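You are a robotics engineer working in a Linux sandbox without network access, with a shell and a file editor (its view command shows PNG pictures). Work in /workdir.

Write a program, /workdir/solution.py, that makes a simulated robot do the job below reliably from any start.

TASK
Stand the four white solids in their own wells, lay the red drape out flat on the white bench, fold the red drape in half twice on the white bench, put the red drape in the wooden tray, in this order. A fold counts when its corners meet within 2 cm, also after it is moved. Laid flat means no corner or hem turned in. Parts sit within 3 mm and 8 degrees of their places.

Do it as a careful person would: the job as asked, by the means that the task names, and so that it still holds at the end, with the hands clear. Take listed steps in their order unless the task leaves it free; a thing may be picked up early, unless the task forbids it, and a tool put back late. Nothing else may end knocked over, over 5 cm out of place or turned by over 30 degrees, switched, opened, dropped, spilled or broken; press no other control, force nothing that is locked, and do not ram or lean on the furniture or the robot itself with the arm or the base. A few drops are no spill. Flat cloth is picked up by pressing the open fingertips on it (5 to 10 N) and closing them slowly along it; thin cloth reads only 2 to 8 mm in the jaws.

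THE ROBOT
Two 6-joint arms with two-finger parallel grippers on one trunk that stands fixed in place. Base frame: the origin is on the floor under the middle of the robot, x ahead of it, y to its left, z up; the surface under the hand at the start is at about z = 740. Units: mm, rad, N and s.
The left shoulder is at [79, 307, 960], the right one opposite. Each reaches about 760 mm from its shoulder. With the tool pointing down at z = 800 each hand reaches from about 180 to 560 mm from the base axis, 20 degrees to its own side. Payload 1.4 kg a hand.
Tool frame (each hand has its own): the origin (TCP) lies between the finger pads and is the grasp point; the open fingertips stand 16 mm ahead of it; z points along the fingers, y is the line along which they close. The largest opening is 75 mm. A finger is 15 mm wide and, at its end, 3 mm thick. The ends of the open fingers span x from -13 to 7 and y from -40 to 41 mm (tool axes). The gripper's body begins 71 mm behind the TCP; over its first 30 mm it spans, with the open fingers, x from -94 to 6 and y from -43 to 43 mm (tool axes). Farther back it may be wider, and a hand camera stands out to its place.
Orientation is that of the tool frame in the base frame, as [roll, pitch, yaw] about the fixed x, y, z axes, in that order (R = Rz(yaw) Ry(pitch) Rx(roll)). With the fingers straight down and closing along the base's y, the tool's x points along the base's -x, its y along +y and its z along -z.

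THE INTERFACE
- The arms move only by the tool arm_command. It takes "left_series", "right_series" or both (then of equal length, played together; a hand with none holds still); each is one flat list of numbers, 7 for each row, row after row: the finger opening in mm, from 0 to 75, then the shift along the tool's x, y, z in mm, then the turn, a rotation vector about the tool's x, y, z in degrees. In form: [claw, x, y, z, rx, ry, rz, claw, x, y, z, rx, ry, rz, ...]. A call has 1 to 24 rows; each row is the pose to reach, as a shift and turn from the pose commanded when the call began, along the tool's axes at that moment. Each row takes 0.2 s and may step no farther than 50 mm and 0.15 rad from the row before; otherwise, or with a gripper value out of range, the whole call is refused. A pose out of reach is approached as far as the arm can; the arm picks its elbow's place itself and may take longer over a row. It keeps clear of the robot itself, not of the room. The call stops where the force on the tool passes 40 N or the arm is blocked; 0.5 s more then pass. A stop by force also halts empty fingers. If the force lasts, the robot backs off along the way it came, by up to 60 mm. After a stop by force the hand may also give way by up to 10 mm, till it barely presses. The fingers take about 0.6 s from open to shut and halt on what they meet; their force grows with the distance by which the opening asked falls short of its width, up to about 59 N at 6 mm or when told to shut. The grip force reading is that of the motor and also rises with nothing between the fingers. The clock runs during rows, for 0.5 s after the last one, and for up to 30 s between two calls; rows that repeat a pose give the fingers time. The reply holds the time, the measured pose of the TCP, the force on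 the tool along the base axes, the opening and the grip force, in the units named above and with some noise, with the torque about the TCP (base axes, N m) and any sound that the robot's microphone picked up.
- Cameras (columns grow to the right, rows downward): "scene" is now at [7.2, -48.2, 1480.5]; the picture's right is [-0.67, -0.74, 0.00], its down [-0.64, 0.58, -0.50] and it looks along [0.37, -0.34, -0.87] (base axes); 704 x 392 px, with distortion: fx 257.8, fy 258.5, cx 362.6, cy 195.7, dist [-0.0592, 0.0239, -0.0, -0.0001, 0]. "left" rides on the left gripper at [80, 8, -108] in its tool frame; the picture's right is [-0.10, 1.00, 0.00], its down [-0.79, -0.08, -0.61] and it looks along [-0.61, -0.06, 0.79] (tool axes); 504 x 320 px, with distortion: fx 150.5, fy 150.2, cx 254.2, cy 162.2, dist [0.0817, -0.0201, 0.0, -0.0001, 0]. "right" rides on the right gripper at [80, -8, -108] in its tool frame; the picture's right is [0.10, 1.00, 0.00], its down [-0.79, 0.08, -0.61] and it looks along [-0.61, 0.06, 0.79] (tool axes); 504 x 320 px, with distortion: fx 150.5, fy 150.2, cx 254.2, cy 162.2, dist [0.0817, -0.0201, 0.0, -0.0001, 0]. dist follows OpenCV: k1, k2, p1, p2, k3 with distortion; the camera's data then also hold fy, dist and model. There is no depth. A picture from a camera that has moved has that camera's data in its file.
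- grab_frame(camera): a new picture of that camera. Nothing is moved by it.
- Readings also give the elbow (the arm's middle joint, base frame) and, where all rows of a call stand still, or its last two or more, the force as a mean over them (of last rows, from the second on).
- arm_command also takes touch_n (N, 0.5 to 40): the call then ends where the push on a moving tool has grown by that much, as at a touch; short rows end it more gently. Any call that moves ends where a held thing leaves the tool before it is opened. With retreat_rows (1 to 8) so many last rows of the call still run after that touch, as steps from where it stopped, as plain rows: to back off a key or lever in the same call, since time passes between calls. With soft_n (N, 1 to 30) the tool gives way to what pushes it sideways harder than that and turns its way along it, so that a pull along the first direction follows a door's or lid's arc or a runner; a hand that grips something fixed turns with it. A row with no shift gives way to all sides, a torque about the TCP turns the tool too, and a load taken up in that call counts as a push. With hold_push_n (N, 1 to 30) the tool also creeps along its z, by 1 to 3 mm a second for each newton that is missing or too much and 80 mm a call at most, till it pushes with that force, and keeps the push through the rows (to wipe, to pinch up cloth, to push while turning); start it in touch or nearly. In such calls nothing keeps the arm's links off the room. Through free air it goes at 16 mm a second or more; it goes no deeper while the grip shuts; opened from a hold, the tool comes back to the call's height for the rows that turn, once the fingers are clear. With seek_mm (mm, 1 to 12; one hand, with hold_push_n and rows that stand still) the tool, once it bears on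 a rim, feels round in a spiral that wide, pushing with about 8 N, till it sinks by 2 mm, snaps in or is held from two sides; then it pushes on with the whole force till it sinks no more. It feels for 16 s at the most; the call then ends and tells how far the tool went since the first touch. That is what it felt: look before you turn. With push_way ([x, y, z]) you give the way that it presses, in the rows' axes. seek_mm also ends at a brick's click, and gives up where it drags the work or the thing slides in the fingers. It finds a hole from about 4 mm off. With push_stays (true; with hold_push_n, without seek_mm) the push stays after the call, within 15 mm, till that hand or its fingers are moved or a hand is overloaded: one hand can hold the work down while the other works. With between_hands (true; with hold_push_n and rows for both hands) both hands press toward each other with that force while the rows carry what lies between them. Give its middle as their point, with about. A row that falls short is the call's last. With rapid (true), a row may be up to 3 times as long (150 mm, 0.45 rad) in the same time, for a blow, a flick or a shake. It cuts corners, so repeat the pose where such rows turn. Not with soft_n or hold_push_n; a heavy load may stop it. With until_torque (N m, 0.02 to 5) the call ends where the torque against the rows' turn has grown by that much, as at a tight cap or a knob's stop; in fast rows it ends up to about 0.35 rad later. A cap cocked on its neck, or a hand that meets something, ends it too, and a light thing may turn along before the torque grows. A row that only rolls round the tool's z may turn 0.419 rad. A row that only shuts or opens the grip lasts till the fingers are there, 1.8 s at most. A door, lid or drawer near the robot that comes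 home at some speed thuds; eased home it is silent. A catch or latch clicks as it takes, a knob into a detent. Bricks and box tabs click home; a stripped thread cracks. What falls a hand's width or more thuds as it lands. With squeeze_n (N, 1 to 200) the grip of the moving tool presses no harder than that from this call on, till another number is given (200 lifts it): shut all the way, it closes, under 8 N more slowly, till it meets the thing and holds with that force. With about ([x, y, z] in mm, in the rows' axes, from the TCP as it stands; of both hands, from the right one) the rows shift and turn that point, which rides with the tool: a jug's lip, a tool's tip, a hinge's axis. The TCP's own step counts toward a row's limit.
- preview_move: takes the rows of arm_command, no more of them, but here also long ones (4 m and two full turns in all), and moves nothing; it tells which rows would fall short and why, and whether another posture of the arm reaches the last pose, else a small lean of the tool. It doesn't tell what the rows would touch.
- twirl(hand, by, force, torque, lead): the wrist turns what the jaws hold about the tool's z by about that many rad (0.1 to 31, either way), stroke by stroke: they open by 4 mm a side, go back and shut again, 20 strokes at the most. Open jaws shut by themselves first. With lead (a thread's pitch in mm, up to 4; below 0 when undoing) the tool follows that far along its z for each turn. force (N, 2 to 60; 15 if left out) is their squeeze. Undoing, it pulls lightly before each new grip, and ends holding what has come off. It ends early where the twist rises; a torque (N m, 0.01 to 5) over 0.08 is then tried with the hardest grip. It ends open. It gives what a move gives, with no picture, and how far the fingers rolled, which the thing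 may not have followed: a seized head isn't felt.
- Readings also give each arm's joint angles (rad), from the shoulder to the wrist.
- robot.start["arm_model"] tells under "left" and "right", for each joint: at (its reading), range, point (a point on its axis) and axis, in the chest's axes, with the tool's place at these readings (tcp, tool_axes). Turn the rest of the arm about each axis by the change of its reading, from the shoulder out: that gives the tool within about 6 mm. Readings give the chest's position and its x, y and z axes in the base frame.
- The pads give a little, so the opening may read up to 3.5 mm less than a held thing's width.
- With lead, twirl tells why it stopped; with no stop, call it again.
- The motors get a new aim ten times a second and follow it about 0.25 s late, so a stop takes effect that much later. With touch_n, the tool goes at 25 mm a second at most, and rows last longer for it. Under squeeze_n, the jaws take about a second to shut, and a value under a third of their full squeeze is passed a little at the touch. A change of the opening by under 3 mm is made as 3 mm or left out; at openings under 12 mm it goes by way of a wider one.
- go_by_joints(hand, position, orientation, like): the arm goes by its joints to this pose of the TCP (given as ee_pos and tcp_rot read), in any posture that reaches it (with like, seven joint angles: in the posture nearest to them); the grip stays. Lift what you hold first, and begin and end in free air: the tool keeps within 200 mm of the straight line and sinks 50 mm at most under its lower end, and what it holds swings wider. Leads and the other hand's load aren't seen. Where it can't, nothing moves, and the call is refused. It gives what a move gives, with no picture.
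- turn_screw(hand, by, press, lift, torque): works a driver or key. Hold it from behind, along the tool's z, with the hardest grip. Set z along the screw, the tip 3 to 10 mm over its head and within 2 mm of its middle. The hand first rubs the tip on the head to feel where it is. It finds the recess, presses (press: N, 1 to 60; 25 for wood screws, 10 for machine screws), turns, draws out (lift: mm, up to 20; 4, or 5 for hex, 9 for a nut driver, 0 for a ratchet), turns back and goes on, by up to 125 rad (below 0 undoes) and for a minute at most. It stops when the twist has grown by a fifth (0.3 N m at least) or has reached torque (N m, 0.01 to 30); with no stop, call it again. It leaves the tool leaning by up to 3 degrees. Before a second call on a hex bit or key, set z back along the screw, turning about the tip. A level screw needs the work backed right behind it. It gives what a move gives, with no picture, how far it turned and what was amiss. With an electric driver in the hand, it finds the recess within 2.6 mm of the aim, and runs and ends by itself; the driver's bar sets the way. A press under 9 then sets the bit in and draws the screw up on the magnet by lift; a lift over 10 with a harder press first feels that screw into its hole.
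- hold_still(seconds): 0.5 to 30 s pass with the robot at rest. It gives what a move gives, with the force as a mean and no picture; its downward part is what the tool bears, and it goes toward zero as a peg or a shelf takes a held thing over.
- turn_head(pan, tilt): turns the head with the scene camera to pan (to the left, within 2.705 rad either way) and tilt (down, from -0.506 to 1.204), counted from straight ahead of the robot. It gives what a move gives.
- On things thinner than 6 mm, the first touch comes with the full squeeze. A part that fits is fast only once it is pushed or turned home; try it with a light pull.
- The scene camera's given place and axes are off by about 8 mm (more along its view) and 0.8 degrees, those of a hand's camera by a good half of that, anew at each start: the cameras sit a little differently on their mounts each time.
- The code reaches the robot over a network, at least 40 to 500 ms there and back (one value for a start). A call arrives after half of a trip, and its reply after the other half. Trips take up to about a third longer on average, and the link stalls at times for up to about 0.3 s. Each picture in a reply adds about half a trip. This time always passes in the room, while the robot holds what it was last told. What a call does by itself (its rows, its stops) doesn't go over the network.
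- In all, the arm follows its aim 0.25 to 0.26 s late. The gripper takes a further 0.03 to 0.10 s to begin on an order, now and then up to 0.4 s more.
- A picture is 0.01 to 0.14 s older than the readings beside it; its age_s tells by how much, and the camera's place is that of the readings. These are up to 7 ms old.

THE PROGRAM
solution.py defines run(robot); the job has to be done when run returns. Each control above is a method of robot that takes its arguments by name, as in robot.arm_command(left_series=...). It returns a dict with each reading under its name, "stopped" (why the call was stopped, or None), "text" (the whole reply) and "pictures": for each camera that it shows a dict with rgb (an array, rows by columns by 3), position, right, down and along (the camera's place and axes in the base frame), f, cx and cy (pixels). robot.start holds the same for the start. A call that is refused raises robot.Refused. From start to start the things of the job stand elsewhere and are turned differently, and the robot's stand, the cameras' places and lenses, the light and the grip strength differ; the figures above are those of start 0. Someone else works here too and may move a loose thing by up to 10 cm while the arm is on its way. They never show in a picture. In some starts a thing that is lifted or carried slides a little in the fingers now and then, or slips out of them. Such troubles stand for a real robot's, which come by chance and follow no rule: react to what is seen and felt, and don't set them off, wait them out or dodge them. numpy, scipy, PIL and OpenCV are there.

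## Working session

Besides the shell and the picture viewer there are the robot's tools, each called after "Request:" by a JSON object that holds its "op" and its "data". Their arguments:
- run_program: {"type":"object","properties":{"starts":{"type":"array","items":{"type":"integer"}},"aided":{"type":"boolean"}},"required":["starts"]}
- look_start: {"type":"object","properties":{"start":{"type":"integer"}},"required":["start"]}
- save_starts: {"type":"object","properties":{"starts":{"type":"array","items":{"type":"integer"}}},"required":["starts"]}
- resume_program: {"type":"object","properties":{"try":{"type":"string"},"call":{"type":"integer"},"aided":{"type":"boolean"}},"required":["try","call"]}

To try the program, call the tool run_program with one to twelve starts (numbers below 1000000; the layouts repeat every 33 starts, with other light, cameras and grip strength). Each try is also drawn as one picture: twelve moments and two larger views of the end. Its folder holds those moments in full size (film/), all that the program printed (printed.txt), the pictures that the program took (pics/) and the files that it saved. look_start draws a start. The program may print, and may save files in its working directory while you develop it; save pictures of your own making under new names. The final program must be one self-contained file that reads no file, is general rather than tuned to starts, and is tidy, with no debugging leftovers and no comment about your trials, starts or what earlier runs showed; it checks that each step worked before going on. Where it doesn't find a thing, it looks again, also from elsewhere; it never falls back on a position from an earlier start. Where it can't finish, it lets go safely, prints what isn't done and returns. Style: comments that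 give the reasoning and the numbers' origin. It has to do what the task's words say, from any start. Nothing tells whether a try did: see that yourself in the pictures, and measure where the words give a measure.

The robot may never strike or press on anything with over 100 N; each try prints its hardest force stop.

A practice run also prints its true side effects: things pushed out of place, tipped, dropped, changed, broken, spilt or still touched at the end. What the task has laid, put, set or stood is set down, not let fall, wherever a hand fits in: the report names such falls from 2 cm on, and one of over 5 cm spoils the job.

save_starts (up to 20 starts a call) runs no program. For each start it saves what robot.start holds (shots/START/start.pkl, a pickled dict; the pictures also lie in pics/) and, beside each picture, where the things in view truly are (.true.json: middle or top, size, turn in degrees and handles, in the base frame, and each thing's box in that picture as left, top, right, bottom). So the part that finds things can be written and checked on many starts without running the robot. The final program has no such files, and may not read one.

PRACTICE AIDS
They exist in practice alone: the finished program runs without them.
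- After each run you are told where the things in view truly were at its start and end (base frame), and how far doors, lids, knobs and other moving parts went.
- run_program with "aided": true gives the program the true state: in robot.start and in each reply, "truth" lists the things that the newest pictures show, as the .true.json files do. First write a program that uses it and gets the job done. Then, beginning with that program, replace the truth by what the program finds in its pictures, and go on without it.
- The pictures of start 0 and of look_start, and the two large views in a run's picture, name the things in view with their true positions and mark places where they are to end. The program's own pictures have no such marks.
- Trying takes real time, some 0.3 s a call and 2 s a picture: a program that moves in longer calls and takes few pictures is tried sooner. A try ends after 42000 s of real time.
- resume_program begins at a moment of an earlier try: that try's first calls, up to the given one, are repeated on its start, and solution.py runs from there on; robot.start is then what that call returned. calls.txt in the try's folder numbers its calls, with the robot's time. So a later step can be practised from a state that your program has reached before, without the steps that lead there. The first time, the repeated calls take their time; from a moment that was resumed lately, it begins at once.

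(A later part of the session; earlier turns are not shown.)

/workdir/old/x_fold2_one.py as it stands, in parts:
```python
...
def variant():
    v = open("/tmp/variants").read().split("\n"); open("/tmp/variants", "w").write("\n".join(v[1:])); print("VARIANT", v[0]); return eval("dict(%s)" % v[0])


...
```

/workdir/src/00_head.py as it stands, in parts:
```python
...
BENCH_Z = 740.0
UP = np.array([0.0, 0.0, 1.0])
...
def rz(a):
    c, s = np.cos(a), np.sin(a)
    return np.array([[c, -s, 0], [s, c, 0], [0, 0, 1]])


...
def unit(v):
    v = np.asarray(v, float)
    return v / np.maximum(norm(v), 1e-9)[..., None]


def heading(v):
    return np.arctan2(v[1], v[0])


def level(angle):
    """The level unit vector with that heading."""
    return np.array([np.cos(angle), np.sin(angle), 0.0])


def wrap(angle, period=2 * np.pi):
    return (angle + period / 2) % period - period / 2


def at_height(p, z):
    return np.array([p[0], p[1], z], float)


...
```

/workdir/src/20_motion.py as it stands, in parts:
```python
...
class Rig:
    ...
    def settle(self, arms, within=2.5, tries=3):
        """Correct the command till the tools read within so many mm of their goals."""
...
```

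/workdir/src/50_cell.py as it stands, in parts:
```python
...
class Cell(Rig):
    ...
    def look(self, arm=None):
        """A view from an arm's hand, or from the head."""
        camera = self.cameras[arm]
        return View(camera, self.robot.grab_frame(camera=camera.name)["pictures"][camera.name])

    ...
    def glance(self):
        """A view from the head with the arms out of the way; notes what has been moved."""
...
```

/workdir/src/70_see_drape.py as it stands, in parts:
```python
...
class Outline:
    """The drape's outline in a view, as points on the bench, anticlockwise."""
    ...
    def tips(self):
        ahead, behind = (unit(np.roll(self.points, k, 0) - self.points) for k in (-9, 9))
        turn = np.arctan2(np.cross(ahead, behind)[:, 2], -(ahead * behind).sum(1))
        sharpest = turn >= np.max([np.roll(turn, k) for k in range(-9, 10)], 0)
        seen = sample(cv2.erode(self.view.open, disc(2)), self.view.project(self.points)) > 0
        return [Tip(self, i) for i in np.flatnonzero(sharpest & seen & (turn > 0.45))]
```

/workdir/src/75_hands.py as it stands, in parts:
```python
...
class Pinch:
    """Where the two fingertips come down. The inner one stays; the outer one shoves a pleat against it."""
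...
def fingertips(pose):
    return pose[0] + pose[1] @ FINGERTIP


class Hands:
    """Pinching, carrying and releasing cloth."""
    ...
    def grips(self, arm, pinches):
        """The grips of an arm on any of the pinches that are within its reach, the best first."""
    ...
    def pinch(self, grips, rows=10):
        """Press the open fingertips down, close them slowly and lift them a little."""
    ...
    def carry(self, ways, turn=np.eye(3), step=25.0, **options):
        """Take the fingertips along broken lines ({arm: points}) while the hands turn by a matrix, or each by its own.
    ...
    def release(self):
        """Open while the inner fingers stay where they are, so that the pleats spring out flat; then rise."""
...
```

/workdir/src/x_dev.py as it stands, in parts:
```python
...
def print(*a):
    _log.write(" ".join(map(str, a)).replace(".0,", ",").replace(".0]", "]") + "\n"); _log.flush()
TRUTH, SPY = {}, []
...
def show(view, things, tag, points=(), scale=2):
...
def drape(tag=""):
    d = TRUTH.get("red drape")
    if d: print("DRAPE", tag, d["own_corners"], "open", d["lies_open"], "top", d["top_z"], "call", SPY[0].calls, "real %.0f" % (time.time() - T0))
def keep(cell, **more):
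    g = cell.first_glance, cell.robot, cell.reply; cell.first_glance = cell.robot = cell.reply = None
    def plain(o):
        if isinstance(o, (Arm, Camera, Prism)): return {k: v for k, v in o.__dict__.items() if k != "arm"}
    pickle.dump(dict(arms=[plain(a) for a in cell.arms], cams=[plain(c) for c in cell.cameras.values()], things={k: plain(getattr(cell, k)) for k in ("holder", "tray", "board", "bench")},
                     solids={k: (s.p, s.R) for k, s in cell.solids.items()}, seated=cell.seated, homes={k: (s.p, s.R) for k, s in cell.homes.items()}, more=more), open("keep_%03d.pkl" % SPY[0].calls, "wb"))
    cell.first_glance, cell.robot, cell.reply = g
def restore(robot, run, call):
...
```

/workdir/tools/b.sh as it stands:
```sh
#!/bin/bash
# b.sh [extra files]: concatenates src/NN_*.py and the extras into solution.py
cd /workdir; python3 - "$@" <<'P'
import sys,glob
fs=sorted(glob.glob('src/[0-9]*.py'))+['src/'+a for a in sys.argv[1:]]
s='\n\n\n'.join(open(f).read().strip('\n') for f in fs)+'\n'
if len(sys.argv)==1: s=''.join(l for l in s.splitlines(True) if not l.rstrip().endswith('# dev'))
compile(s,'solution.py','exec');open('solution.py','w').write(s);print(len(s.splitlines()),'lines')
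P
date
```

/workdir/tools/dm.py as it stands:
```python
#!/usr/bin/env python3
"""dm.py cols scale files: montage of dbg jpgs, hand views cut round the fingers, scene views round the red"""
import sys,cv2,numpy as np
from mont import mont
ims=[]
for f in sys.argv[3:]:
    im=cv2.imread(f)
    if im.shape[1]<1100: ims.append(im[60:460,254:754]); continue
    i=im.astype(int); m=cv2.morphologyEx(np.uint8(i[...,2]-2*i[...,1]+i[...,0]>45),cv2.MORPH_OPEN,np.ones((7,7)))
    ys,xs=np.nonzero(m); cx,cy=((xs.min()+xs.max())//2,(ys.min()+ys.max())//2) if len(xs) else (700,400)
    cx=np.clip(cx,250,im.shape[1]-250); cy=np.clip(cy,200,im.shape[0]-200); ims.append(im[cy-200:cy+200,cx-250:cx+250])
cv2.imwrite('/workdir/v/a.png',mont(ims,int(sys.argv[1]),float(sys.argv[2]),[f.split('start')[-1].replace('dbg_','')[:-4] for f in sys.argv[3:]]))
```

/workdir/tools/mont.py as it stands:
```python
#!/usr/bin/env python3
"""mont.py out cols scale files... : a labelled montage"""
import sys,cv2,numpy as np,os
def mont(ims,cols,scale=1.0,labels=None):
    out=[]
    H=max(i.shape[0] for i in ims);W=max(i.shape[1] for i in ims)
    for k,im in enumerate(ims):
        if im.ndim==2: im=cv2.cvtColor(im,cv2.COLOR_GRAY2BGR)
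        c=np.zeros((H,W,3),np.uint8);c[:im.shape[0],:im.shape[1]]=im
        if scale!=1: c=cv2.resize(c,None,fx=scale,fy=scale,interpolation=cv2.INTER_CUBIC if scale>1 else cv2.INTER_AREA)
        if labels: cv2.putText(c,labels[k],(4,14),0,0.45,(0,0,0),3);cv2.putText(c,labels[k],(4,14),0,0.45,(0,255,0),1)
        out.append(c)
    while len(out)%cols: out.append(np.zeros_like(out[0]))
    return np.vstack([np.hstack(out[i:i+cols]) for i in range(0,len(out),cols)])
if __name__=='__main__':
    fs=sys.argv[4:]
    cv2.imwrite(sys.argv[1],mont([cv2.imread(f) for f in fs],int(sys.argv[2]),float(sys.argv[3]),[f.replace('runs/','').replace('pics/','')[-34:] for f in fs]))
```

Request:
{"op": "resume_program", "data": {"try": "043_start13", "call": 213, "aided": true}}

```text
start 13: the program ran to its end; ended at 459 s after 0 calls; force stops 0; side effects: drape tray was pushed out of place; picture: runs/045_start13/film.png
truly, at the start (base frame, mm): wooden holder middle [520.0, 469.0, 752.0], turned -16.0 degrees; white cube middle [220.0, 420.0, 770.0], turned -90.0 degrees; white cylinder middle [300.0, 421.0, 783.0], turned -90.0 degrees; white six-sided prism middle [321.0, 556.0, 776.0], turned -94.0 degrees; white ball middle [219.0, 504.0, 774.0], turned -90.0 degrees; red drape middle [450.0, 168.0, 758.0], its own corners [[489.0, 214.0, 741.0], [359.0, 281.0, 741.0], [456.0, 122.0, 743.0], [552.0, 99.0, 741.0]], 24% lying open; drape tray top [337.0, -213.0, 745.0], turned -81.0 degrees; parts board middle [259.0, 462.0, 747.0], turned -90.0 degrees; wooden tray middle [337.0, -213.0, 754.0], turned -81.0 degrees
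truly, at the end (base frame, mm): wooden holder middle [520.0, 469.0, 752.0], turned -16.0 degrees; white cube middle [220.0, 420.0, 770.0], turned -90.0 degrees; white cylinder middle [300.0, 421.0, 783.0], turned -90.0 degrees; white six-sided prism middle [321.0, 556.0, 776.0], turned -94.0 degrees; white ball middle [219.0, 504.0, 774.0], turned -90.0 degrees; red drape middle [400.0, 227.0, 743.0], its own corners [[481.0, 318.0, 747.0], [489.0, 324.0, 741.0], [493.0, 309.0, 764.0], [482.0, 312.0, 750.0]], 26% lying open; white bench top [496.0, 140.0, 740.0], turned 90.0 degrees; drape tray top [339.0, -268.0, 745.0], turned -81.0 degrees; parts board middle [259.0, 462.0, 747.0], turned -90.0 degrees
```

```bash
cd /workdir && cat runs/045*/log.txt; python3 tools/dm.py 4 0.7 runs/045*/dbg*.jpg
```

```text
Traceback (most recent call last):
  File "solution.py", line 2035, in run
    try: main(Spy(robot))
         ~~~~^^^^^^^^^^^^
  File "solution.py", line 2060, in main
    V = variant()
        ^^^^^^^
NameError: name 'variant' is not defined

real 79
[ WARN:0@0.008] global loadsave.cpp:275 findDecoder imread_('runs/045*/dbg*.jpg'): can't open/read file: check file path/integrity
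Traceback (most recent call last):
  File "/workdir/tools/dm.py", line 8, in <module>
    if im.shape[1]<1100: ims.append(im[60:460,254:754]); continue
       ^^^^^^^^
AttributeError: 'NoneType' object has no attribute 'shape'
```

View /workdir/v/a.png

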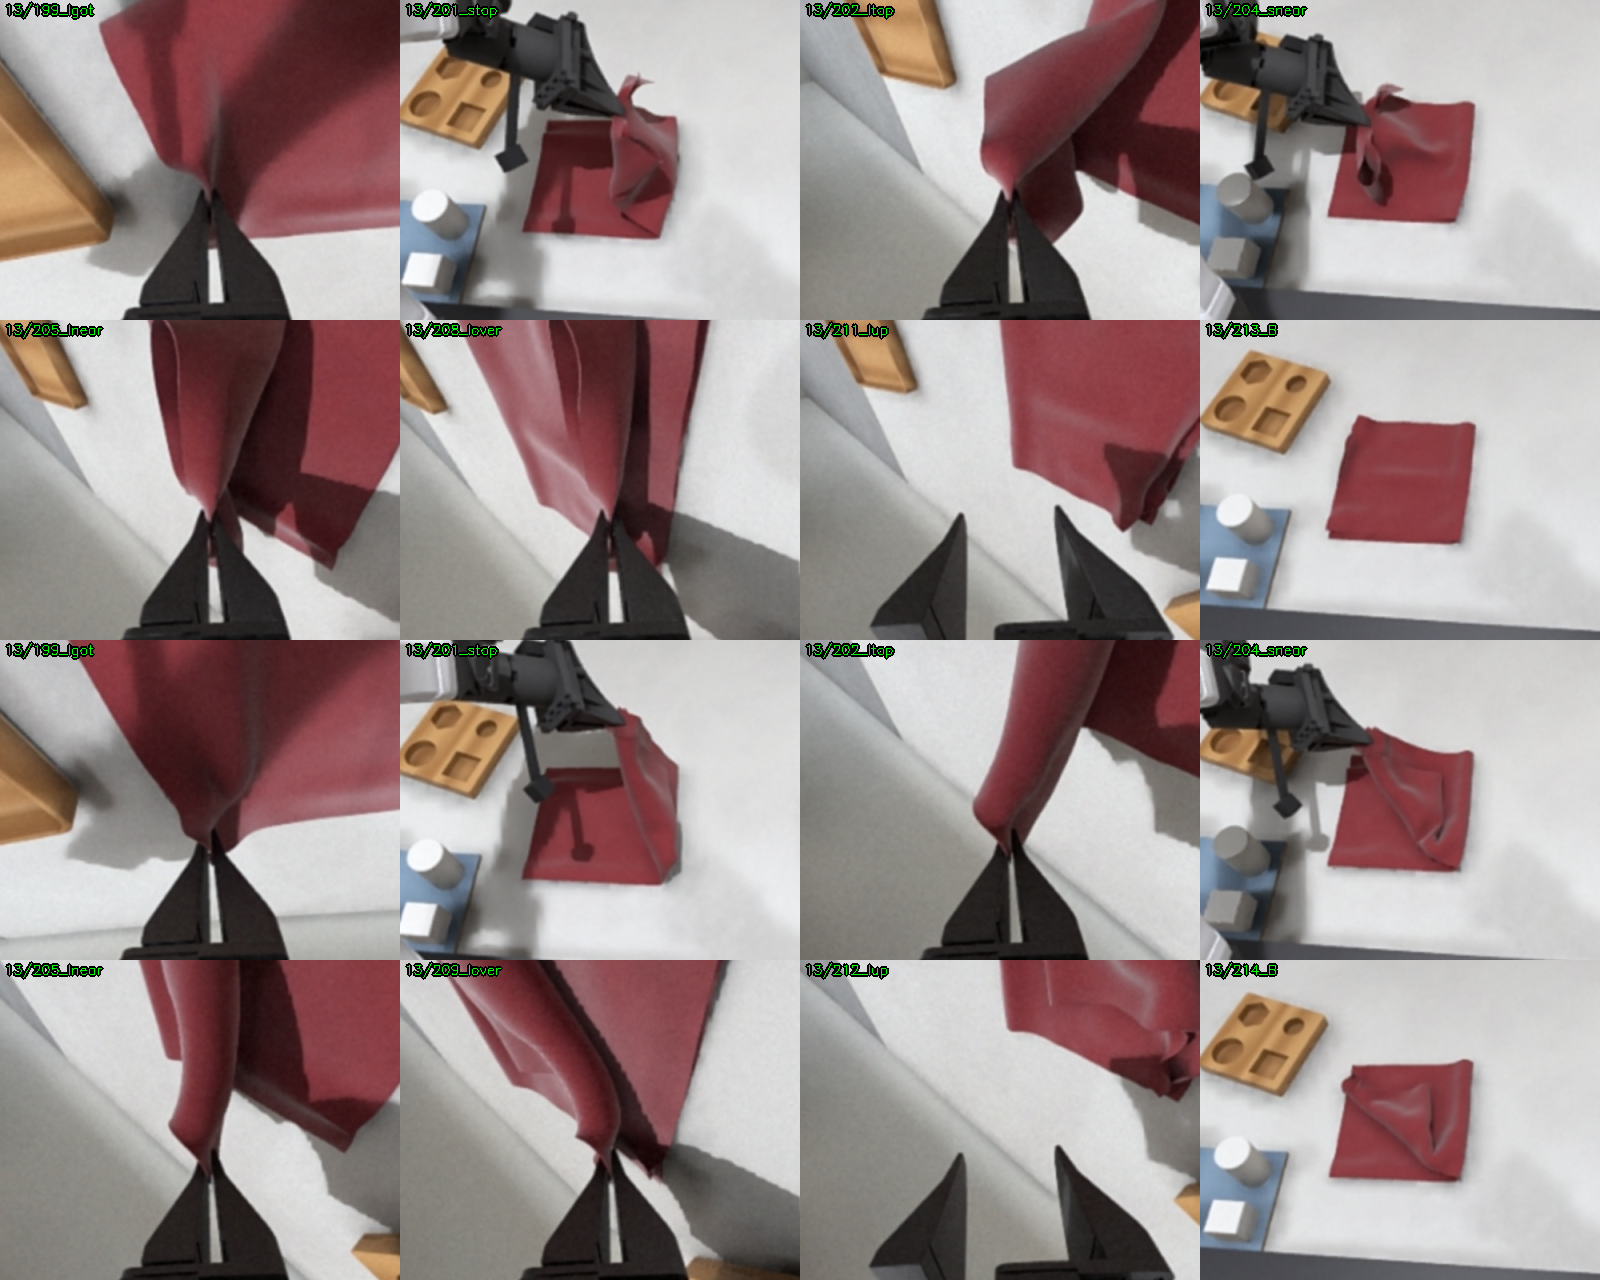

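```bash
cd /workdir && head -3 old/x_fold2_one.py >> src/x_dev.py && tail -4 src/x_dev.py && tools/b.sh x_dev.py x_run.py; printf 'ii=40,w=62,turn=0\nii=50,w=72,turn=90\n' > /tmp/variants
```

```text
    return c, d["more"]
def own(): return np.array(TRUTH["red drape"]["own_corners"], float) * [1, 1, 0] + BENCH_Z * UP
def variant():
    v = open("/tmp/variants").read().split("\n"); open("/tmp/variants", "w").write("\n".join(v[1:])); print("VARIANT", v[0]); return eval("dict(%s)" % v[0])
2084 lines
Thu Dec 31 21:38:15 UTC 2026
```

Request:
{"op": "resume_program", "data": {"try": "043_start13", "call": 213, "aided": true}}

```text
start 13: the program ran to its end; ended at 511 s after 29 calls; force stops 0; side effects: drape tray was pushed out of place; picture: runs/046_start13/film.png
truly, at the start (base frame, mm): wooden holder middle [520.0, 469.0, 752.0], turned -16.0 degrees; white cube middle [220.0, 420.0, 770.0], turned -90.0 degrees; white cylinder middle [300.0, 421.0, 783.0], turned -90.0 degrees; white six-sided prism middle [321.0, 556.0, 776.0], turned -94.0 degrees; white ball middle [219.0, 504.0, 774.0], turned -90.0 degrees; red drape middle [450.0, 168.0, 758.0], its own corners [[489.0, 214.0, 741.0], [359.0, 281.0, 741.0], [456.0, 122.0, 743.0], [552.0, 99.0, 741.0]], 24% lying open; drape tray top [337.0, -213.0, 745.0], turned -81.0 degrees; parts board middle [259.0, 462.0, 747.0], turned -90.0 degrees; wooden tray middle [337.0, -213.0, 754.0], turned -81.0 degrees
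truly, at the end (base frame, mm): wooden holder middle [520.0, 469.0, 752.0], turned -16.0 degrees; white cube middle [220.0, 420.0, 770.0], turned -90.0 degrees; white cylinder middle [300.0, 421.0, 783.0], turned -90.0 degrees; white six-sided prism middle [321.0, 556.0, 776.0], turned -94.0 degrees; white ball middle [219.0, 504.0, 774.0], turned -90.0 degrees; red drape middle [362.0, -239.0, 758.0], its own corners [[402.0, -151.0, 761.0], [403.0, -169.0, 754.0], [399.0, -141.0, 770.0], [395.0, -150.0, 753.0]], 15% lying open; white bench top [496.0, 140.0, 740.0], turned 90.0 degrees; drape tray top [339.0, -267.0, 745.0], turned -81.0 degrees; parts board middle [259.0, 462.0, 747.0], turned -90.0 degrees
```

```bash
cd /workdir && cat runs/046*/log.txt; python3 tools/dm.py 4 0.7 runs/046*/dbg*.jpg
```

```text
VARIANT ii=40,w=62,turn=0
tip [506.5 322.6 741.5] 0.41
tip [292.7 323.  741.5] 0.04
tip [298.5 131.4 741.5] 0.63
tip [504.1 133.6 741.5] 0.46
[-45.9   0. ] 0.42528019282220286
   pressed left [-5.6 -0.1 -1. ] [ 1.5 -0.4 11.8]
   shut left [ 3.3  6.6 -0. ] [6.6 1.4 5.5]
   widths [3.7] call 222
DRAPE got [[455, 292, 772], [458, 289, 754], [458, 287, 792], [458, 290, 768]] open 0.24 top 792.0 call 223 real 38
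     tips [454.7 290.7 754.4] 3.7
   lack 0.00 [ -7. -11.   0.] 0.0 s
DRAPE hang [[295, 145, 1060], [301, 140, 1042], [294, 142, 1079], [298, 142, 1057]] open 0.09 top 1079.0 call 226 real 56
     tips [ 298.6  139.8 1040.3] 3.7
   lack 0.01 [-76.  -0. -12.] 0.1 s
DRAPE over [[257, -360, 1015], [258, -380, 1011], [264, -343, 1025], [259, -366, 1016]] open 0.09 top 1039.0 call 230 real 84
     tips [ 259.6 -378.2 1017.2] 3.7
   lack 0.01 [-26. -12.   1.] 0.1 s
DRAPE near [[371, -196, 867], [377, -206, 851], [371, -191, 886], [374, -199, 864]] open 0.12 top 886.0 call 233 real 104
     tips [ 377.8 -207.2  853.8] 3.7
   lack 0.00 [-18. -12.   1.] 0.0 s
DRAPE down [[389, -177, 778], [396, -184, 762], [388, -175, 798], [393, -179, 776]] open 0.14 top 798.0 call 236 real 122
     tips [ 397.3 -186.4  764.2] 3.7
   lack 0.00 [-19. -15.   1.] 0.0 s
DRAPE up [[402, -151, 761], [403, -169, 754], [399, -141, 770], [395, -150, 753]] open 0.15 top 783.0 call 239 real 132
     tips [ 408.7 -151.8  854.5] 61.5
   refind holder 0.88 vs truth [-2.3  5.   2.5] tilt 0/0
   refind tray 0.91 vs truth [ 0.3 -0.3  2.4] tilt 0/0
DRAPE C [[402, -151, 761], [403, -169, 754], [399, -141, 770], [395, -150, 753]] open 0.15 top 783.0 call 242 real 137
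{'name': 'red drape', 'centre': [362, -239, 758], 'corners': [[253, -250, 746], [379, -353, 746], [447, -198, 761], [399, -141, 770]], 'top_z': 783, 'own_corners': [[402, -151, 761], [403, -169, 754], [399, -141, 770], [395, -150, 753]], 'lies_open': 0.15}
real 137
```

View /workdir/v/a.png

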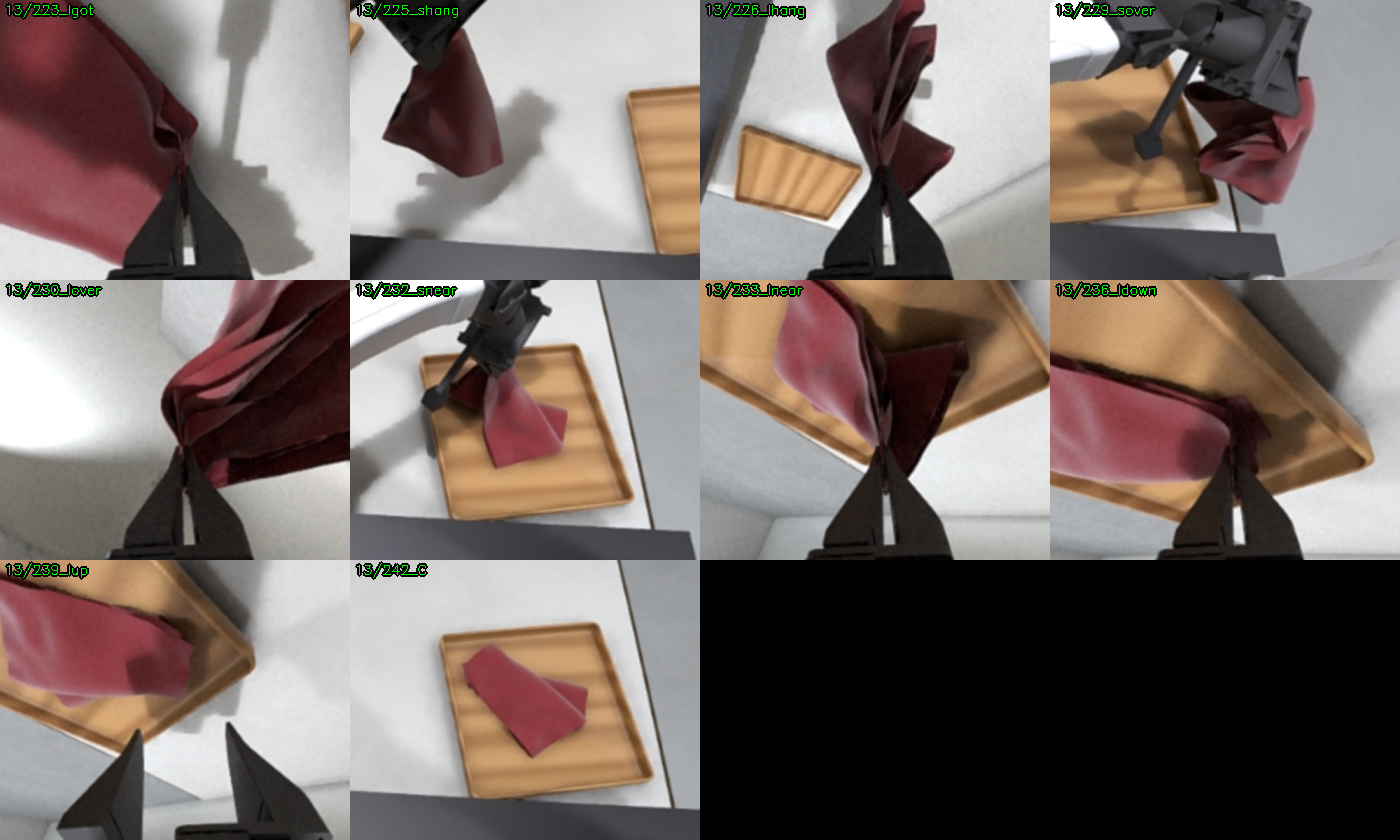

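```bash
cd /workdir
cat > src/x_run.py <<'E'


def main(robot):
    V = variant()
    c, more = restore(robot, "043_start13", 213); h = Hands(c); L, R = c.arms; arm = R
    ol = Outline(c.look()); tips = sorted([t.p for t in ol.tips()], key=lambda p: p[1]); a, b = tips[:2]
    mid = at_height((a + b) / 2, BENCH_Z); inward = np.cross(UP, unit(b - a)); inward *= np.sign(inward[1])
    inner = mid + V["ii"] * inward
    g = h.grips(arm, [Pinch(inner - V["w"] * inward, inner)])[0]; print(np.degrees([g.yaw, g.lean]), g.merit)
    def see(t, arms=(None, arm)):
        for a in arms: show(c.look(a), [], (a.hand[0] if a else "s") + t)
        drape(t); print("     tips", fingertips(arm.pose), arm.width)
    h.pinch([g]); see("got", [arm])
    way = max([c.tray.R @ level(k * np.pi / 2) for k in range(4)], key=lambda d: -d @ inward)
    mid = at_height(c.tray.p, BENCH_Z); z = V["z"]
    def ways(*st): return {arm: [mid + x * way + z * UP for x, z in st]}
    h.carry(ways((-260, 15), (-170, z)), rz(wrap(heading(way) - heading(-inward))), step=16); see("rim")
    h.carry(ways((-40, z)), step=16); see("half")
    h.carry(ways((40, z), (100 - V["ii"] + 15, 15)), step=16); c.settle([arm]); see("down")
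    h.release()
    show(c.glance(), [], "C"); c.heap = None; drape("C"); keep(c)
    print(TRUTH["red drape"])
E
tools/b.sh x_dev.py x_run.py; printf 'ii=34,w=60,z=60\n' > /tmp/variants
```

```text
2081 lines
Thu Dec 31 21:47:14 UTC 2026
```

Request:
{"op": "resume_program", "data": {"try": "043_start13", "call": 213, "aided": true}}

```text
start 13: the program ran to its end; ended at 503 s after 27 calls; force stops 0; side effects: drape tray was pushed out of place; picture: runs/047_start13/film.png
truly, at the start (base frame, mm): wooden holder middle [520.0, 469.0, 752.0], turned -16.0 degrees; white cube middle [220.0, 420.0, 770.0], turned -90.0 degrees; white cylinder middle [300.0, 421.0, 783.0], turned -90.0 degrees; white six-sided prism middle [321.0, 556.0, 776.0], turned -94.0 degrees; white ball middle [219.0, 504.0, 774.0], turned -90.0 degrees; red drape middle [450.0, 168.0, 758.0], its own corners [[489.0, 214.0, 741.0], [359.0, 281.0, 741.0], [456.0, 122.0, 743.0], [552.0, 99.0, 741.0]], 24% lying open; drape tray top [337.0, -213.0, 745.0], turned -81.0 degrees; parts board middle [259.0, 462.0, 747.0], turned -90.0 degrees; wooden tray middle [337.0, -213.0, 754.0], turned -81.0 degrees
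truly, at the end (base frame, mm): wooden holder middle [520.0, 469.0, 752.0], turned -16.0 degrees; white cube middle [220.0, 420.0, 770.0], turned -90.0 degrees; white cylinder middle [300.0, 421.0, 783.0], turned -90.0 degrees; white six-sided prism middle [321.0, 556.0, 776.0], turned -94.0 degrees; white ball middle [219.0, 504.0, 774.0], turned -90.0 degrees; red drape middle [345.0, -272.0, 748.0], its own corners [[416.0, -166.0, 751.0], [421.0, -162.0, 746.0], [433.0, -187.0, 761.0], [415.0, -174.0, 754.0]], 26% lying open; white bench top [496.0, 140.0, 740.0], turned 90.0 degrees; drape tray top [340.0, -274.0, 745.0], turned -81.0 degrees; parts board middle [259.0, 462.0, 747.0], turned -90.0 degrees
```

```bash
cd /workdir && d=$(ls -d runs/* | tail -1); echo $d; cat $d/log.txt; python3 tools/dm.py 4 0.7 $d/dbg*.jpg
```

```text
runs/047_start13
VARIANT ii=34,w=60,z=60
[ 0.6 20. ] 0.3865506850820843
   pressed right [-1.3  3.6 -4. ] [-1.9 -2.7 11.3]
   shut right [ 3.5 -9.8 -2.7] [-2.7 -9.8  9.1]
   widths [8.8] call 223
DRAPE got [[481, 314, 747], [488, 321, 741], [493, 303, 758], [482, 306, 751]] open 0.24 top 762.0 call 224 real 36
     tips [403.2 154.8 740.2] 8.8
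   lack 0.00 [-1. 11.  1.] 0.1 s
DRAPE rim [[375, 66, 747], [382, 72, 741], [390, 49, 758], [376, 57, 751]] open 0.22 top 817.0 call 227 real 56
     tips [313.7 -95.9 799.6] 8.2
   lack 0.00 [-0.  4.  0.] 0.0 s
DRAPE half [[394, -55, 749], [401, -48, 741], [409, -65, 761], [395, -60, 750]] open 0.23 top 814.0 call 230 real 68
     tips [ 340.  -228.5  799.2] 8.2
DRAPE down [[415, -161, 751], [420, -157, 746], [432, -182, 761], [414, -169, 754]] open 0.26 top 770.0 call 236 real 92
     tips [ 354.5 -347.7  755.2] 8.2
   refind holder 0.88 vs truth [-2.3  5.   2.5] tilt 0/0
   refind tray 0.90 vs truth [0.2 0.1 2.3] tilt 0/0
DRAPE C [[416, -166, 751], [421, -162, 746], [433, -187, 761], [415, -174, 754]] open 0.26 top 765.0 call 240 real 103
{'name': 'red drape', 'centre': [345, -272, 748], 'corners': [[227, -192, 746], [261, -387, 747], [450, -355, 746], [421, -162, 746]], 'top_z': 765, 'own_corners': [[416, -166, 751], [421, -162, 746], [433, -187, 761], [415, -174, 754]], 'lies_open': 0.26}
real 103
```

View /workdir/v/a.png

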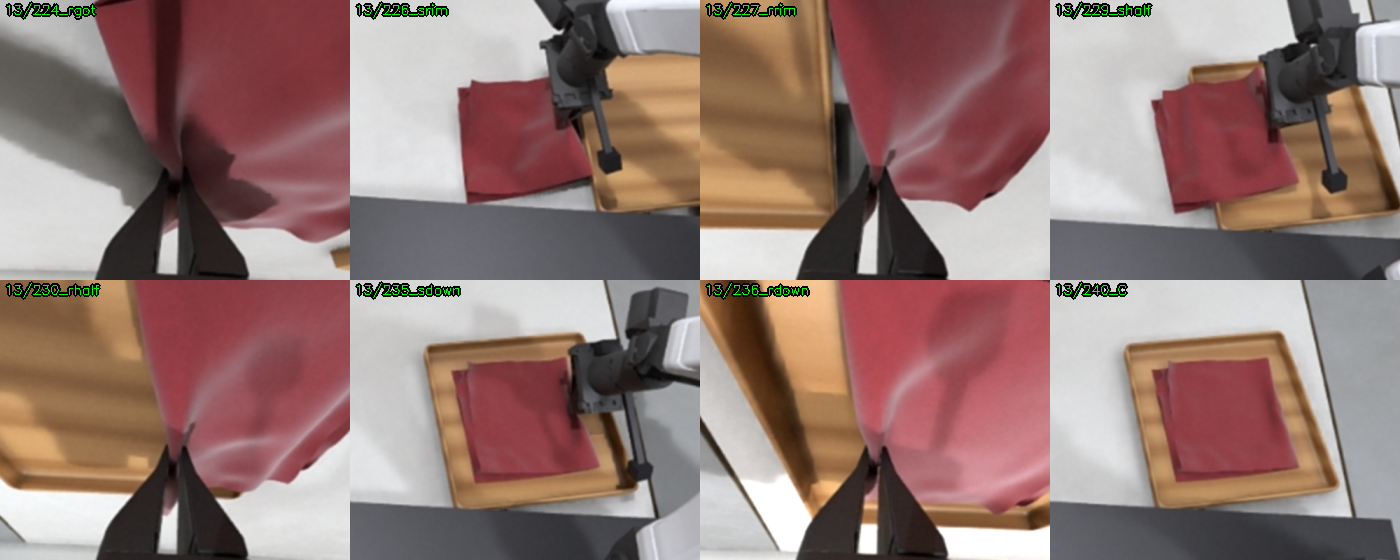

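```bash
cd /workdir && cp src/x_run.py old/x_drag.py
cat src/60_solids.py; ls runs/031_start13 | head -30; sed -n '/^def main/,$p' runs/031_start13/solution.py
```

```text
# --------------------------------------------------------- seating the solids

SOLIDS = [CUBE, HEXAGON, CYLINDER, BALL]  # the round ones last: they leave the fingers most choice
PAD = np.array([-2.0, 0.0, 5.0])  # the point between the pads that is put on a solid's axis
WELL_DEPTH = 16.0
BALL_SINKS = 24.0 - np.sqrt(24.0 ** 2 - 17.0 ** 2)  # it rests on its well's rim
DIP = np.radians(12)  # a tilt that lets a corner of the foot some 5 mm into the well


def grip_pose(solid, lean):
    """The tool's pose with the pads on a ball's middle or on the upper half of a prism."""
    R = solid.R @ tool_turn(0, lean)
    rise = 0.0 if solid.name == BALL.name else 0.22 * solid.height
    return solid.place(rise * UP) - R @ PAD, R


def seated_pose(shape, holder):
    sinks = BALL_SINKS if shape.name == BALL.name else WELL_DEPTH
    return shape.at(holder.place(WELLS[shape.name][0] + (shape.height / 2 - sinks) * UP), holder.R)


def holds(arm, solid):
    return arm.claw == 0 and -5 < arm.width - solid.across < 1.5


class Seating:
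    """The first step: each solid into its well."""

    def __init__(self, cell):
        self.cell = cell

    def run(self):
        cell = self.cell
        self.locate(SOLIDS, [cell.board.p], 190)
        # Beyond 670 mm a well takes a lean so flat that the hand's camera meets the bench.
        beyond = norm((cell.holder.p - cell.nearest_arm(cell.holder.p).shoulder)[:2]) + 54 - 670
        if beyond > 0:
            self.fetch_holder(np.clip(beyond + 15, 25, 70))
        for _ in range(20):
            if len(cell.seated) == len(SOLIDS):
                self.check()
                if len(cell.seated) == len(SOLIDS):
                    return
            self.next_move()
        raise Failed("the solids would not all go into their wells")

    def others(self, *solids):
        """What may hide a part of these solids."""
        names = [solid.name for solid in solids]
        return [other for other in (self.cell.holder, *self.cell.solids.values()) if other.name not in names]

    def locate(self, shapes, places, radius):
        """Look for solids round one place after the other, then again from new sides."""
        cell, best = self.cell, [(-1.0, None)]
        for place in places * 2:
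            views = cell.inspect(cell.nearest_arm(place), at_height(place, BENCH_Z + 35), 260, 5)
            floors = [0.0, HOLDER.height] if len(shapes) == 1 and cell.holder.gap(place) < radius else [0.0]
            if views:
                found = find_solids(shapes, views, place, radius, floors, self.others(*shapes))
                print("locate", place, [("%.2f" % s, miss(b)) for s, b in found])  # dev
                best = max(best, found, key=lambda pairs: sum(map(first, pairs)))
            if min(map(first, best)) > 0.45:
                break
        if min(map(first, best)) < 0.25:
            raise Failed("a solid is nowhere to be seen")
        cell.solids.update({solid.name: solid for _, solid in best})

    def search(self, solid, last_seen):
        """Find a solid again: where the bench looks changed from the head, or where it last was."""
        cell = self.cell
        cell.seated.discard(solid.name)
        view = cell.glance()
        ratio = np.log((view.grey + 0.05) / (cell.first_glance.grey + 0.05))
        change = from_above(view, (abs(ratio - np.median(ratio)) > 0.08) & view.white, BENCH_Z + 15)
        change = cv2.GaussianBlur(change, (0, 0), 20 / MAP_STEP)
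        change[cell.bench.gap(MAP + BENCH_Z * UP) > 30] = 0
        for known in [other.p for other in self.others(solid, HOLDER)] + cell.vacated:
            change[norm((MAP - known)[..., :2]) < 55] = 0
        places = [MAP[np.unravel_index(change.argmax(), change.shape)]] if change.max() > 0.15 else []
        print("search", solid.name, places, "%.2f" % change.max())  # dev
        self.locate([solid], [at_height(p, BENCH_Z + 20) for p in places + [last_seen]], 120)

    def easiest(self, arm, solid, lean, spare):
        """Which of a solid's twins is the easiest to hold with that lean and spare opening."""
        cell, balls = self.cell, hand_balls(solid.across + spare)
        obstacles = cell.obstacles(but=solid)
        # Judged 3 mm higher: it does no harm if the fingertips touch down beside the solid.
        return max(((cell.ease(arm, *grip_pose(twin.raised(3), lean), balls, obstacles), twin)
                    for twin in solid.twins()), key=first)

    def plan(self, solid, goal):
        """The ease, arm, lean and twins of the easiest way to bring solid to goal in one grip."""
        plans = [(-np.inf,)]
        for arm in self.cell.arms:
            for lean in [0.0] if solid.name == BALL.name else LEANS:
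                put, end = self.easiest(arm, goal, lean, 12)
                if put > max(plans, key=first)[0]:
                    take, start = self.easiest(arm, solid, lean, 22)
                    plans.append((min(take, put), arm, lean, start, end))
        return max(plans, key=first)

    def relay(self, solid, goal):
        """A plan that stands the solid on a free spot from where one grip gets it to goal."""
        cell, plans = self.cell, [(-np.inf,)]
        spots = (MAP[::14, ::14] + (BENCH_Z + 5) * UP).reshape(-1, 3)
        room = np.min([thing.gap(spots) for thing in cell.obstacles()] + [cell.edge_gap(spots)], 0)
        spots = spots[(room > 60) & (spots[:, 0] > 240)]
        shoulders = [cell.nearest_arm(p).shoulder for p in (solid.p, goal.p)]
        strain = np.max([abs(norm(spots - shoulder) - 450) for shoulder in shoulders], 0)
        for spot in spots[np.argsort(strain)[:12]]:
            facing = heading(spot - shoulders[1]) + cell.chance.uniform(-0.4, 0.4)
            stand = solid.at(at_height(spot, BENCH_Z + solid.height / 2), rz(facing))
            ease, *way = self.plan(solid, stand)
            plans.append((min(ease, self.plan(stand, goal)[0]), *way))
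            if plans[-1][0] > 2 * EASY:
                break
        return max(plans, key=first)

    def next_move(self):
        cell = self.cell
        waiting = [solid for solid in cell.solids.values() if solid.name not in cell.seated]
        for solid in waiting:
            goal = seated_pose(solid, cell.holder)
            for find, finish in ((self.plan, self.insert), (self.relay, self.set_down)):
                ease, *plan = find(solid, goal)
                print(solid.name, find.__name__, "%.2f" % ease, plan and (plan[0].hand, round(np.degrees(plan[1]))), "call", SPY[0].calls)  # dev
                if ease > EASY:
                    return self.transfer(*plan, finish)
        self.fetch_holder(40)

    def fetch_holder(self, distance):
        """Pull the holder toward the nearer arm, by the way that leaves it the most room."""
        cell = self.cell
        toward = heading(cell.nearest_arm(cell.holder.p).shoulder - cell.holder.p)
        goals = [cell.holder.at(cell.holder.p + distance / np.cos(aside) * level(toward + aside))
                 for aside in (0, -0.3, 0.3, -0.6, 0.6)]
        loose = [thing for thing in cell.obstacles(but=HOLDER) if thing.name not in cell.seated]
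        cell.shift(cell.holder, max(goals, key=lambda goal: min(15, room_round(goal, loose))))

    def transfer(self, arm, lean, start, end, finish):
        """Move one solid; after a mishap, put it back or find out where it has got to."""
        cell, held = self.cell, None
        cell.park([other for other in cell.arms if other is not arm])
        try:
            start, held = self.take(arm, start, lean)
            try:
                cell.move(arm, *grip_pose(start.raised(LIFT), lean), step=15, rest=0)
                finish(arm, held, end)
                cell.vacated.append(start.p)
            except Failed as trouble:
                if not holds(arm, held):
                    raise
                print(f"Putting the {start.name} back: {trouble}.")
                self.set_down(arm, held, start)
                cell.glance()
        except Failed as trouble:
            print(f"Looking for the {start.name} again: {trouble}.")
            last_seen = arm.pose[0] if held else start.p
            cell.let_go([arm], OPEN)
            self.search(start, last_seen)

    def take(self, arm, solid, lean):
        """Look at a solid again on the way down and grip it; gives its pose, and that in the hand."""
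        cell, others, views = self.cell, self.others(solid), []
        cell.travel(arm, *grip_pose(solid.raised(LIFT), lean), claw=solid.across + 22, rest=3)
        for height in (35, 10):
            views.append(cell.look(arm))
            solid = fit_solid(solid, views, others, (5, 5, 1.5, 0, 0, 0.04))
            print("   look", solid.name, "%.2f" % solid_score(solid, views[-1:], others)[0], miss(solid))  # dev
            if solid_score(solid, views, others)[0] < 0.25:
                raise Failed("it is not where it was seen")
            cell.move(arm, *grip_pose(solid.raised(height), lean), step=12, rest=3)
        cell.settle([arm])
        cell.move(arm, *grip_pose(solid, lean), step=4, rest=1)
        cell.stay([arm], 4, claw=0.0)
        if not holds(arm, solid):
            raise Failed(f"the fingers read {arm.width:.0f} mm on it")
        held = solid.within(*arm.pose)
        # The pads have centred it and squared it up.
        return solid, held.at(held.p * [1, 0, 1], tool_turn(0, lean).T)

    def in_hand(self, arm, held):
        """A view from the hand, and the held solid's pose in the hand as that shows it.

        A solid slides downward, if at all. One view hardly tells a turn between
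        the pads from a shift, so a turn is believed only if it fits clearly better.
        """
        if not holds(arm, held):
            raise Failed("it has slipped out")
        view = self.cell.look(arm)
        expected = held.carried_by(*view.tool)
        slides = -np.arange(0, 25.0)[:, None] * UP
        scores = solid_score(expected, [view], shifts=slides, blur=1.2) + 0.004 * slides[:, 2]
        slid = fit_solid(expected.at(expected.p + slides[scores.argmax()]), [view], (), (0.7, 0.7, 2, 0, 0, 0))
        fits = [(solid_score(slid, [view])[0] + 0.15, slid)]
        for angle in np.radians([-30, -15, 0, 15, 30]):
            turned = held.at(held.p - PAD).carried_by(PAD, ry(angle)).carried_by(*view.tool)
            turned = fit_solid(turned, [view], (), (2, 0.3, 2, 0, 0.1, 0), (7, 5, 4, 3, 2, 2), view.tool[1])
            fits.append((solid_score(turned, [view])[0], turned))
        fit = max(fits, key=first)[1]
        print("   held", np.array([f[0] for f in fits]) * 10, fit.p - expected.p, miss(fit)); show(view, [fit, expected], "held")  # dev
        return view, fit.within(*view.tool)

    def set_down(self, arm, held, goal):
        cell = self.cell
        cell.travel(arm, *held.carrier(goal.raised(LIFT)), CLEAR_Z + 10, rest=3)
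        _, held = self.in_hand(arm, held)
        cell.move(arm, *held.carrier(goal.raised(12)), step=15)
        cell.move(arm, *held.carrier(goal), step=3, push=-2 * UP)
        cell.solids[held.name] = goal.at(at_height(held.carried_by(*arm.pose).p, goal.p[2]))
        cell.let_go([arm], held.across + 14)

    def insert(self, arm, held, goal):
        """Bring the held solid over its well, look at both, put it in and check that it has sunk."""
        cell, seat, height = self.cell, goal.within(self.cell.holder.p, self.cell.holder.R), LIFT
        for _ in range(10):
            if cell.ease(arm, *held.carrier(goal.raised(15)), hand_balls(held.across), self.others(held)) < 0:
                raise Failed("its well is out of reach now")
            pose = held.carrier(goal.raised(height))
            cell.play({arm: arm.swing(*pose, CLEAR_Z + 10) if height == LIFT else arm.line(*pose, 15)}, rest=3)
            view, held = self.in_hand(arm, held)
            if not cell.refind(cell.holder, view, [held.carried_by(*view.tool)]) and height == LIFT:
                raise Failed("the holder is not where it was")
            old, goal = goal, seat.carried_by(cell.holder.p, cell.holder.R)
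            if norm(goal.p - old.p) > 15:
                height = LIFT
            elif height == LIFT:
                height = WELL_DEPTH + 25
            else:
                self.lower_into_well(arm, held, goal)
                off = held.carried_by(*arm.pose).p - goal.p
                print("   down", off, arm.force)  # dev
                if off[2] < 7 and norm(off[:2]) < 9:
                    cell.solids[held.name] = goal
                    cell.seated.add(held.name)
                    return cell.let_go([arm], held.across + 14)
                height = LIFT
        raise Failed("it does not go into its well")

    def lower_into_well(self, arm, held, goal):
        """Dip a corner of the foot into the well, slide it to the well's corner and stand it up.

        The well's walls then guide the soft wrist, which can't be aimed to the 1 mm they leave.
        """
        cell = self.cell
        obstacles, balls = cell.obstacles(but=held), hand_balls(held.across)

        def tipped(way, beyond, height, tilt):
            """The tool's pose with the foot's corner at way so far beyond and above the well's."""
            R = turn_matrix(tilt * np.cross(UP, unit(goal.R @ way))) @ goal.R
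            foot = way - held.height / 2 * UP
            corner = goal.place(foot + beyond * unit(way)) + (WELL_DEPTH + height) * UP
            return held.carrier(goal.at(corner - R @ foot, R))

        if held.name == BALL.name:
            cell.move(arm, *held.carrier(goal.raised(12)), step=6)
            cell.settle([arm])
        else:
            way = max(held.corners[:held.sides] * [1, 1, 0],
                      key=lambda way: cell.ease(arm, *tipped(way, 0, -5, DIP), balls, obstacles)
                      + cell.chance.uniform(0, 0.1))
            cell.move(arm, *tipped(way, -9, 9, DIP), step=12)
            cell.settle([arm])
            for *stage, side_push in ((-8, -5, DIP, 0), (5, -9, DIP, 1), (3, -WELL_DEPTH, 0, 1)):
                cell.play({arm: arm.line(*tipped(way, *stage), step=8, rows=5)}, rest=0,
                          push=side_push * unit(goal.R @ way) - 1.5 * UP)
        cell.play({arm: arm.line(*held.carrier(goal), rows=4)}, push=-2 * UP)

    def check(self):
        """Look at the filled holder; a solid that doesn't sit in its well is taken up again."""
        cell = self.cell
        views = cell.inspect(cell.nearest_arm(cell.holder.p), cell.holder.p + 30 * UP, 230, 4)
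        holder = fit_solid(cell.holder, views, self.others(HOLDER), (5, 5, 2, 0, 0, 0.05), edges=wood_edges)
        for solid in self.others(HOLDER):
            seat, others = seated_pose(solid, holder), self.others(solid)
            tilt = 0.0 if solid.name == BALL.name else 0.1
            fit = fit_solid(seat, views, others, (3, 3, 3, tilt, tilt, 0))
            print("check", solid.name, "%.2f" % solid_score(fit, views, others)[0], fit.p - seat.p, miss(fit))  # dev
            if (solid_score(fit, views, others)[0] < 0.25 or norm(fit.p - seat.p) > 6
                    or fit.R[2, 2] < np.cos(np.radians(6))):
                print(f"The {solid.name} does not sit in its well.")
                cell.seated.discard(solid.name)
                cell.solids[solid.name] = fit
calls.txt
dbg_163_Algot.jpg
dbg_163_Algot.pkl
dbg_164_Argot.jpg
dbg_164_Argot.pkl
dbg_167_Ashang.jpg
dbg_167_Ashang.pkl
dbg_169_Asmid.jpg
dbg_169_Asmid.pkl
dbg_170_Almid.jpg
dbg_170_Almid.pkl
dbg_171_Armid.jpg
dbg_171_Armid.pkl
dbg_173_Alnear.jpg
dbg_173_Alnear.pkl
dbg_174_Arnear.jpg
dbg_174_Arnear.pkl
dbg_179_Asover.jpg
dbg_179_Asover.pkl
dbg_180_Alover.jpg
dbg_180_Alover.pkl
dbg_181_Arover.jpg
dbg_181_Arover.pkl
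dbg_184_Alup.jpg
dbg_184_Alup.pkl
dbg_185_Arup.jpg
dbg_185_Arup.pkl
dbg_188_A.jpg
dbg_188_A.pkl
dbg_200_Blgot.jpg
def main(robot):
    V = variant()
    c, more = restore(robot, "026_start13", 150); h = Hands(c); L, R = c.arms
    c.look(); o = own()
    ulay(c, h, o[[0, 3]], unit(o[1] + o[2] - o[0] - o[3]), np.array([510, 125, BENCH_Z]), lambda: own()[[1, 2]], "A", V["a1"])
    o = own(); inward = unit(o[0] + o[1] - o[2] - o[3]); far = (o[2] + o[3]) / 2; back = np.cross(UP, inward)
    def lower():
        tips = Outline(c.look()).tips(); o = own(); far = (o[0] + o[1]) / 2
        near = min(tips, key=lambda t: norm(t.p - far - 195 * back)).p; print("     near", near, norm(near - far))
        if norm(near - far - 195 * back) < 40: lower.d = unit(near - far)
        return far + 195 * lower.d, far
    lower.d = back
    ulay(c, h, [far + 195 * back, far], inward, far + 97 * back + 40 * inward, lower, "B", V["a2"])
```

```bash
cd /workdir && sed -n '/^def ulay/,/^def main/p' runs/031_start13/solution.py; head -30 runs/031_start13/log.txt; python3 tools/dm.py 5 0.62 runs/031_start13/dbg_1[678]*.jpg
```

```text
def ulay(c, h, ends, inward, target, lower, tag, alphas, z=14, deep=16, w=52):
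    L, R = c.arms; al = unit(ends[1] - ends[0]); als = {L: al, R: -al}; ends = dict(zip(c.arms, ends))
    def see(t, arms=c.arms):
        for a in arms: show(c.look(a), [], tag + (a.hand[0] if a else "s") + t)
        drape(tag + t); print("     tips", *[fingertips(a.pose) for a in c.arms], [a.width for a in c.arms])
    grips = h.pair(*[cpinches(ends[a], als[a], inward, alphas, deep, w) for a in c.arms])
    print([(np.degrees([g.yaw, g.lean]).round(), round(g.merit, 2)) for g in grips])
    h.pinch(grips); see("got")
    ins = {g.arm: ((g.pinch.inner - ends[g.arm]) @ als[g.arm], (g.pinch.inner - ends[g.arm]) @ inward) for g in grips}; print(list(ins.values()))
    shift = target - (ends[L] + ends[R]) / 2
    def ways(*st): return {a: [ends[a] + shift + ins[a][0] * als[a] + x * inward + (hz - ins[a][1]) * UP for x, hz in st] for a in c.arms}
    h.carry(ways((100, 230), (80, 425), (-15, 415)), step=20, rest=6); see("hang", [None])
    h.carry(ways((30, 380), (200, 200)), step=16); see("mid", [None, L, R])
    lo = dict(zip(c.arms, lower())); al = unit(lo[R] - lo[L]); als = {L: al, R: -al}; n = np.cross(al, UP); new = n * np.sign(n @ inward)
    turn = wrap(heading(new) - heading(inward)); inward = new
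    def ways(*st): return {a: [lo[a] + ins[a][0] * als[a] + (197 - r * (197 - ins[a][1])) * inward + max(z, hz * (197 - ins[a][1])) * UP for r, hz in st] for a in c.arms}
    h.carry(ways((0.1, 0.97), (0.85, 0.3)), turn, step=16); see("near")
    lo = dict(zip(c.arms, lower()))
    h.carry(ways((1, 0)), step=8); c.settle(c.arms); see("over", [None, L, R])
    h.release(); see("up")
    show(c.glance(), [], tag); c.heap = None; drape(tag); keep(c)
def main(robot):
VARIANT a1=(0,15,30,45), a2=(0,15,30,45)
[(array([-61.,  25.]), np.float64(0.32)), (array([74., 35.]), np.float64(0.34))]
   pressed left [-2.3  2.8 -0.4] [-2.2  0.5  7.6]
   pressed right [-0.2  2.  -4.3] [4.6 0.3 6.6]
   shut left [4.9 4.2 0.6] [8.7 2.4 1.9]
   shut right [ 6.3 -3.1 -2.3] [10.1  1.   1.3]
   widths [1.7, 2] call 162
DRAPE Agot [[587, 288, 755], [230, 316, 742], [222, -76, 741], [578, -63, 767]] open 0.97 top 767.0 call 164 real 29
     tips [577.3 291.1 756.3] [578.4 -65.8 758.6] [1.7, 2]
[(np.float64(22.344455939781447), np.float64(29.08193532167583)), (np.float64(17.180335446150547), np.float64(28.93630468396591))]
   gap 279 [[-61, 25, 24], [74, 35, 20]]
DRAPE Ahang [[539, 299, 1126], [499, 324, 765], [530, -67, 759], [514, -50, 1134]] open 0.12 top 1139.0 call 167 real 48
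     tips [ 528.6  299.5 1121. ] [ 518.3  -51.8 1125. ] [1.7, 2]
   gap 281 [[-61, 25, 0], [74, 35, 0]]
DRAPE Amid [[326, 300, 916], [484, 328, 741], [502, -62, 741], [311, -47, 923]] open 0.52 top 923.0 call 171 real 62
     tips [313.8 300.6 912. ] [311.1 -49.  915.2] [1.7, 2]
   gap 278 [[-57, 25, 0], [78, 35, 0]]
DRAPE Anear [[442, 304, 793], [484, 328, 741], [502, -62, 741], [453, -39, 800]] open 0.5 top 800.0 call 174 real 72
     tips [430.7 305.6 789.9] [453.5 -43.2 790.2] [1.7, 2]
   gap 277 [[-57, 25, 0], [78, 35, 0]]
DRAPE Aover [[467, 303, 756], [489, 328, 741], [502, -63, 741], [468, -45, 762]] open 0.49 top 762.0 call 181 real 91
     tips [456.3 304.8 752.7] [469.5 -48.6 752.1] [1.7, 2]
   gap 297 [[-57, 25, 0], [78, 35, 0]]
DRAPE Aup [[477, 321, 747], [489, 327, 741], [502, -63, 741], [489, -53, 750]] open 0.5 top 755.0 call 185 real 100
     tips [478.1 319.1 849.4] [497.6 -53.9 853.6] [51.7, 51.7]
   refind holder 0.88 vs truth [-2.3  5.   2.5] tilt 0/0
   refind tray 0.90 vs truth [ 0.1 -0.1  2.4] tilt 0/0
DRAPE A [[477, 321, 747], [489, 327, 741], [502, -63, 741], [489, -53, 750]] open 0.5 top 755.0 call 188 real 104
[(array([-43.,  20.]), np.float64(-0.05)), (array([47., 10.]), np.float64(0.35))]
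   pressed left [-2.9  2.6 -1.6] [-0.7  0.1  9.3]
```

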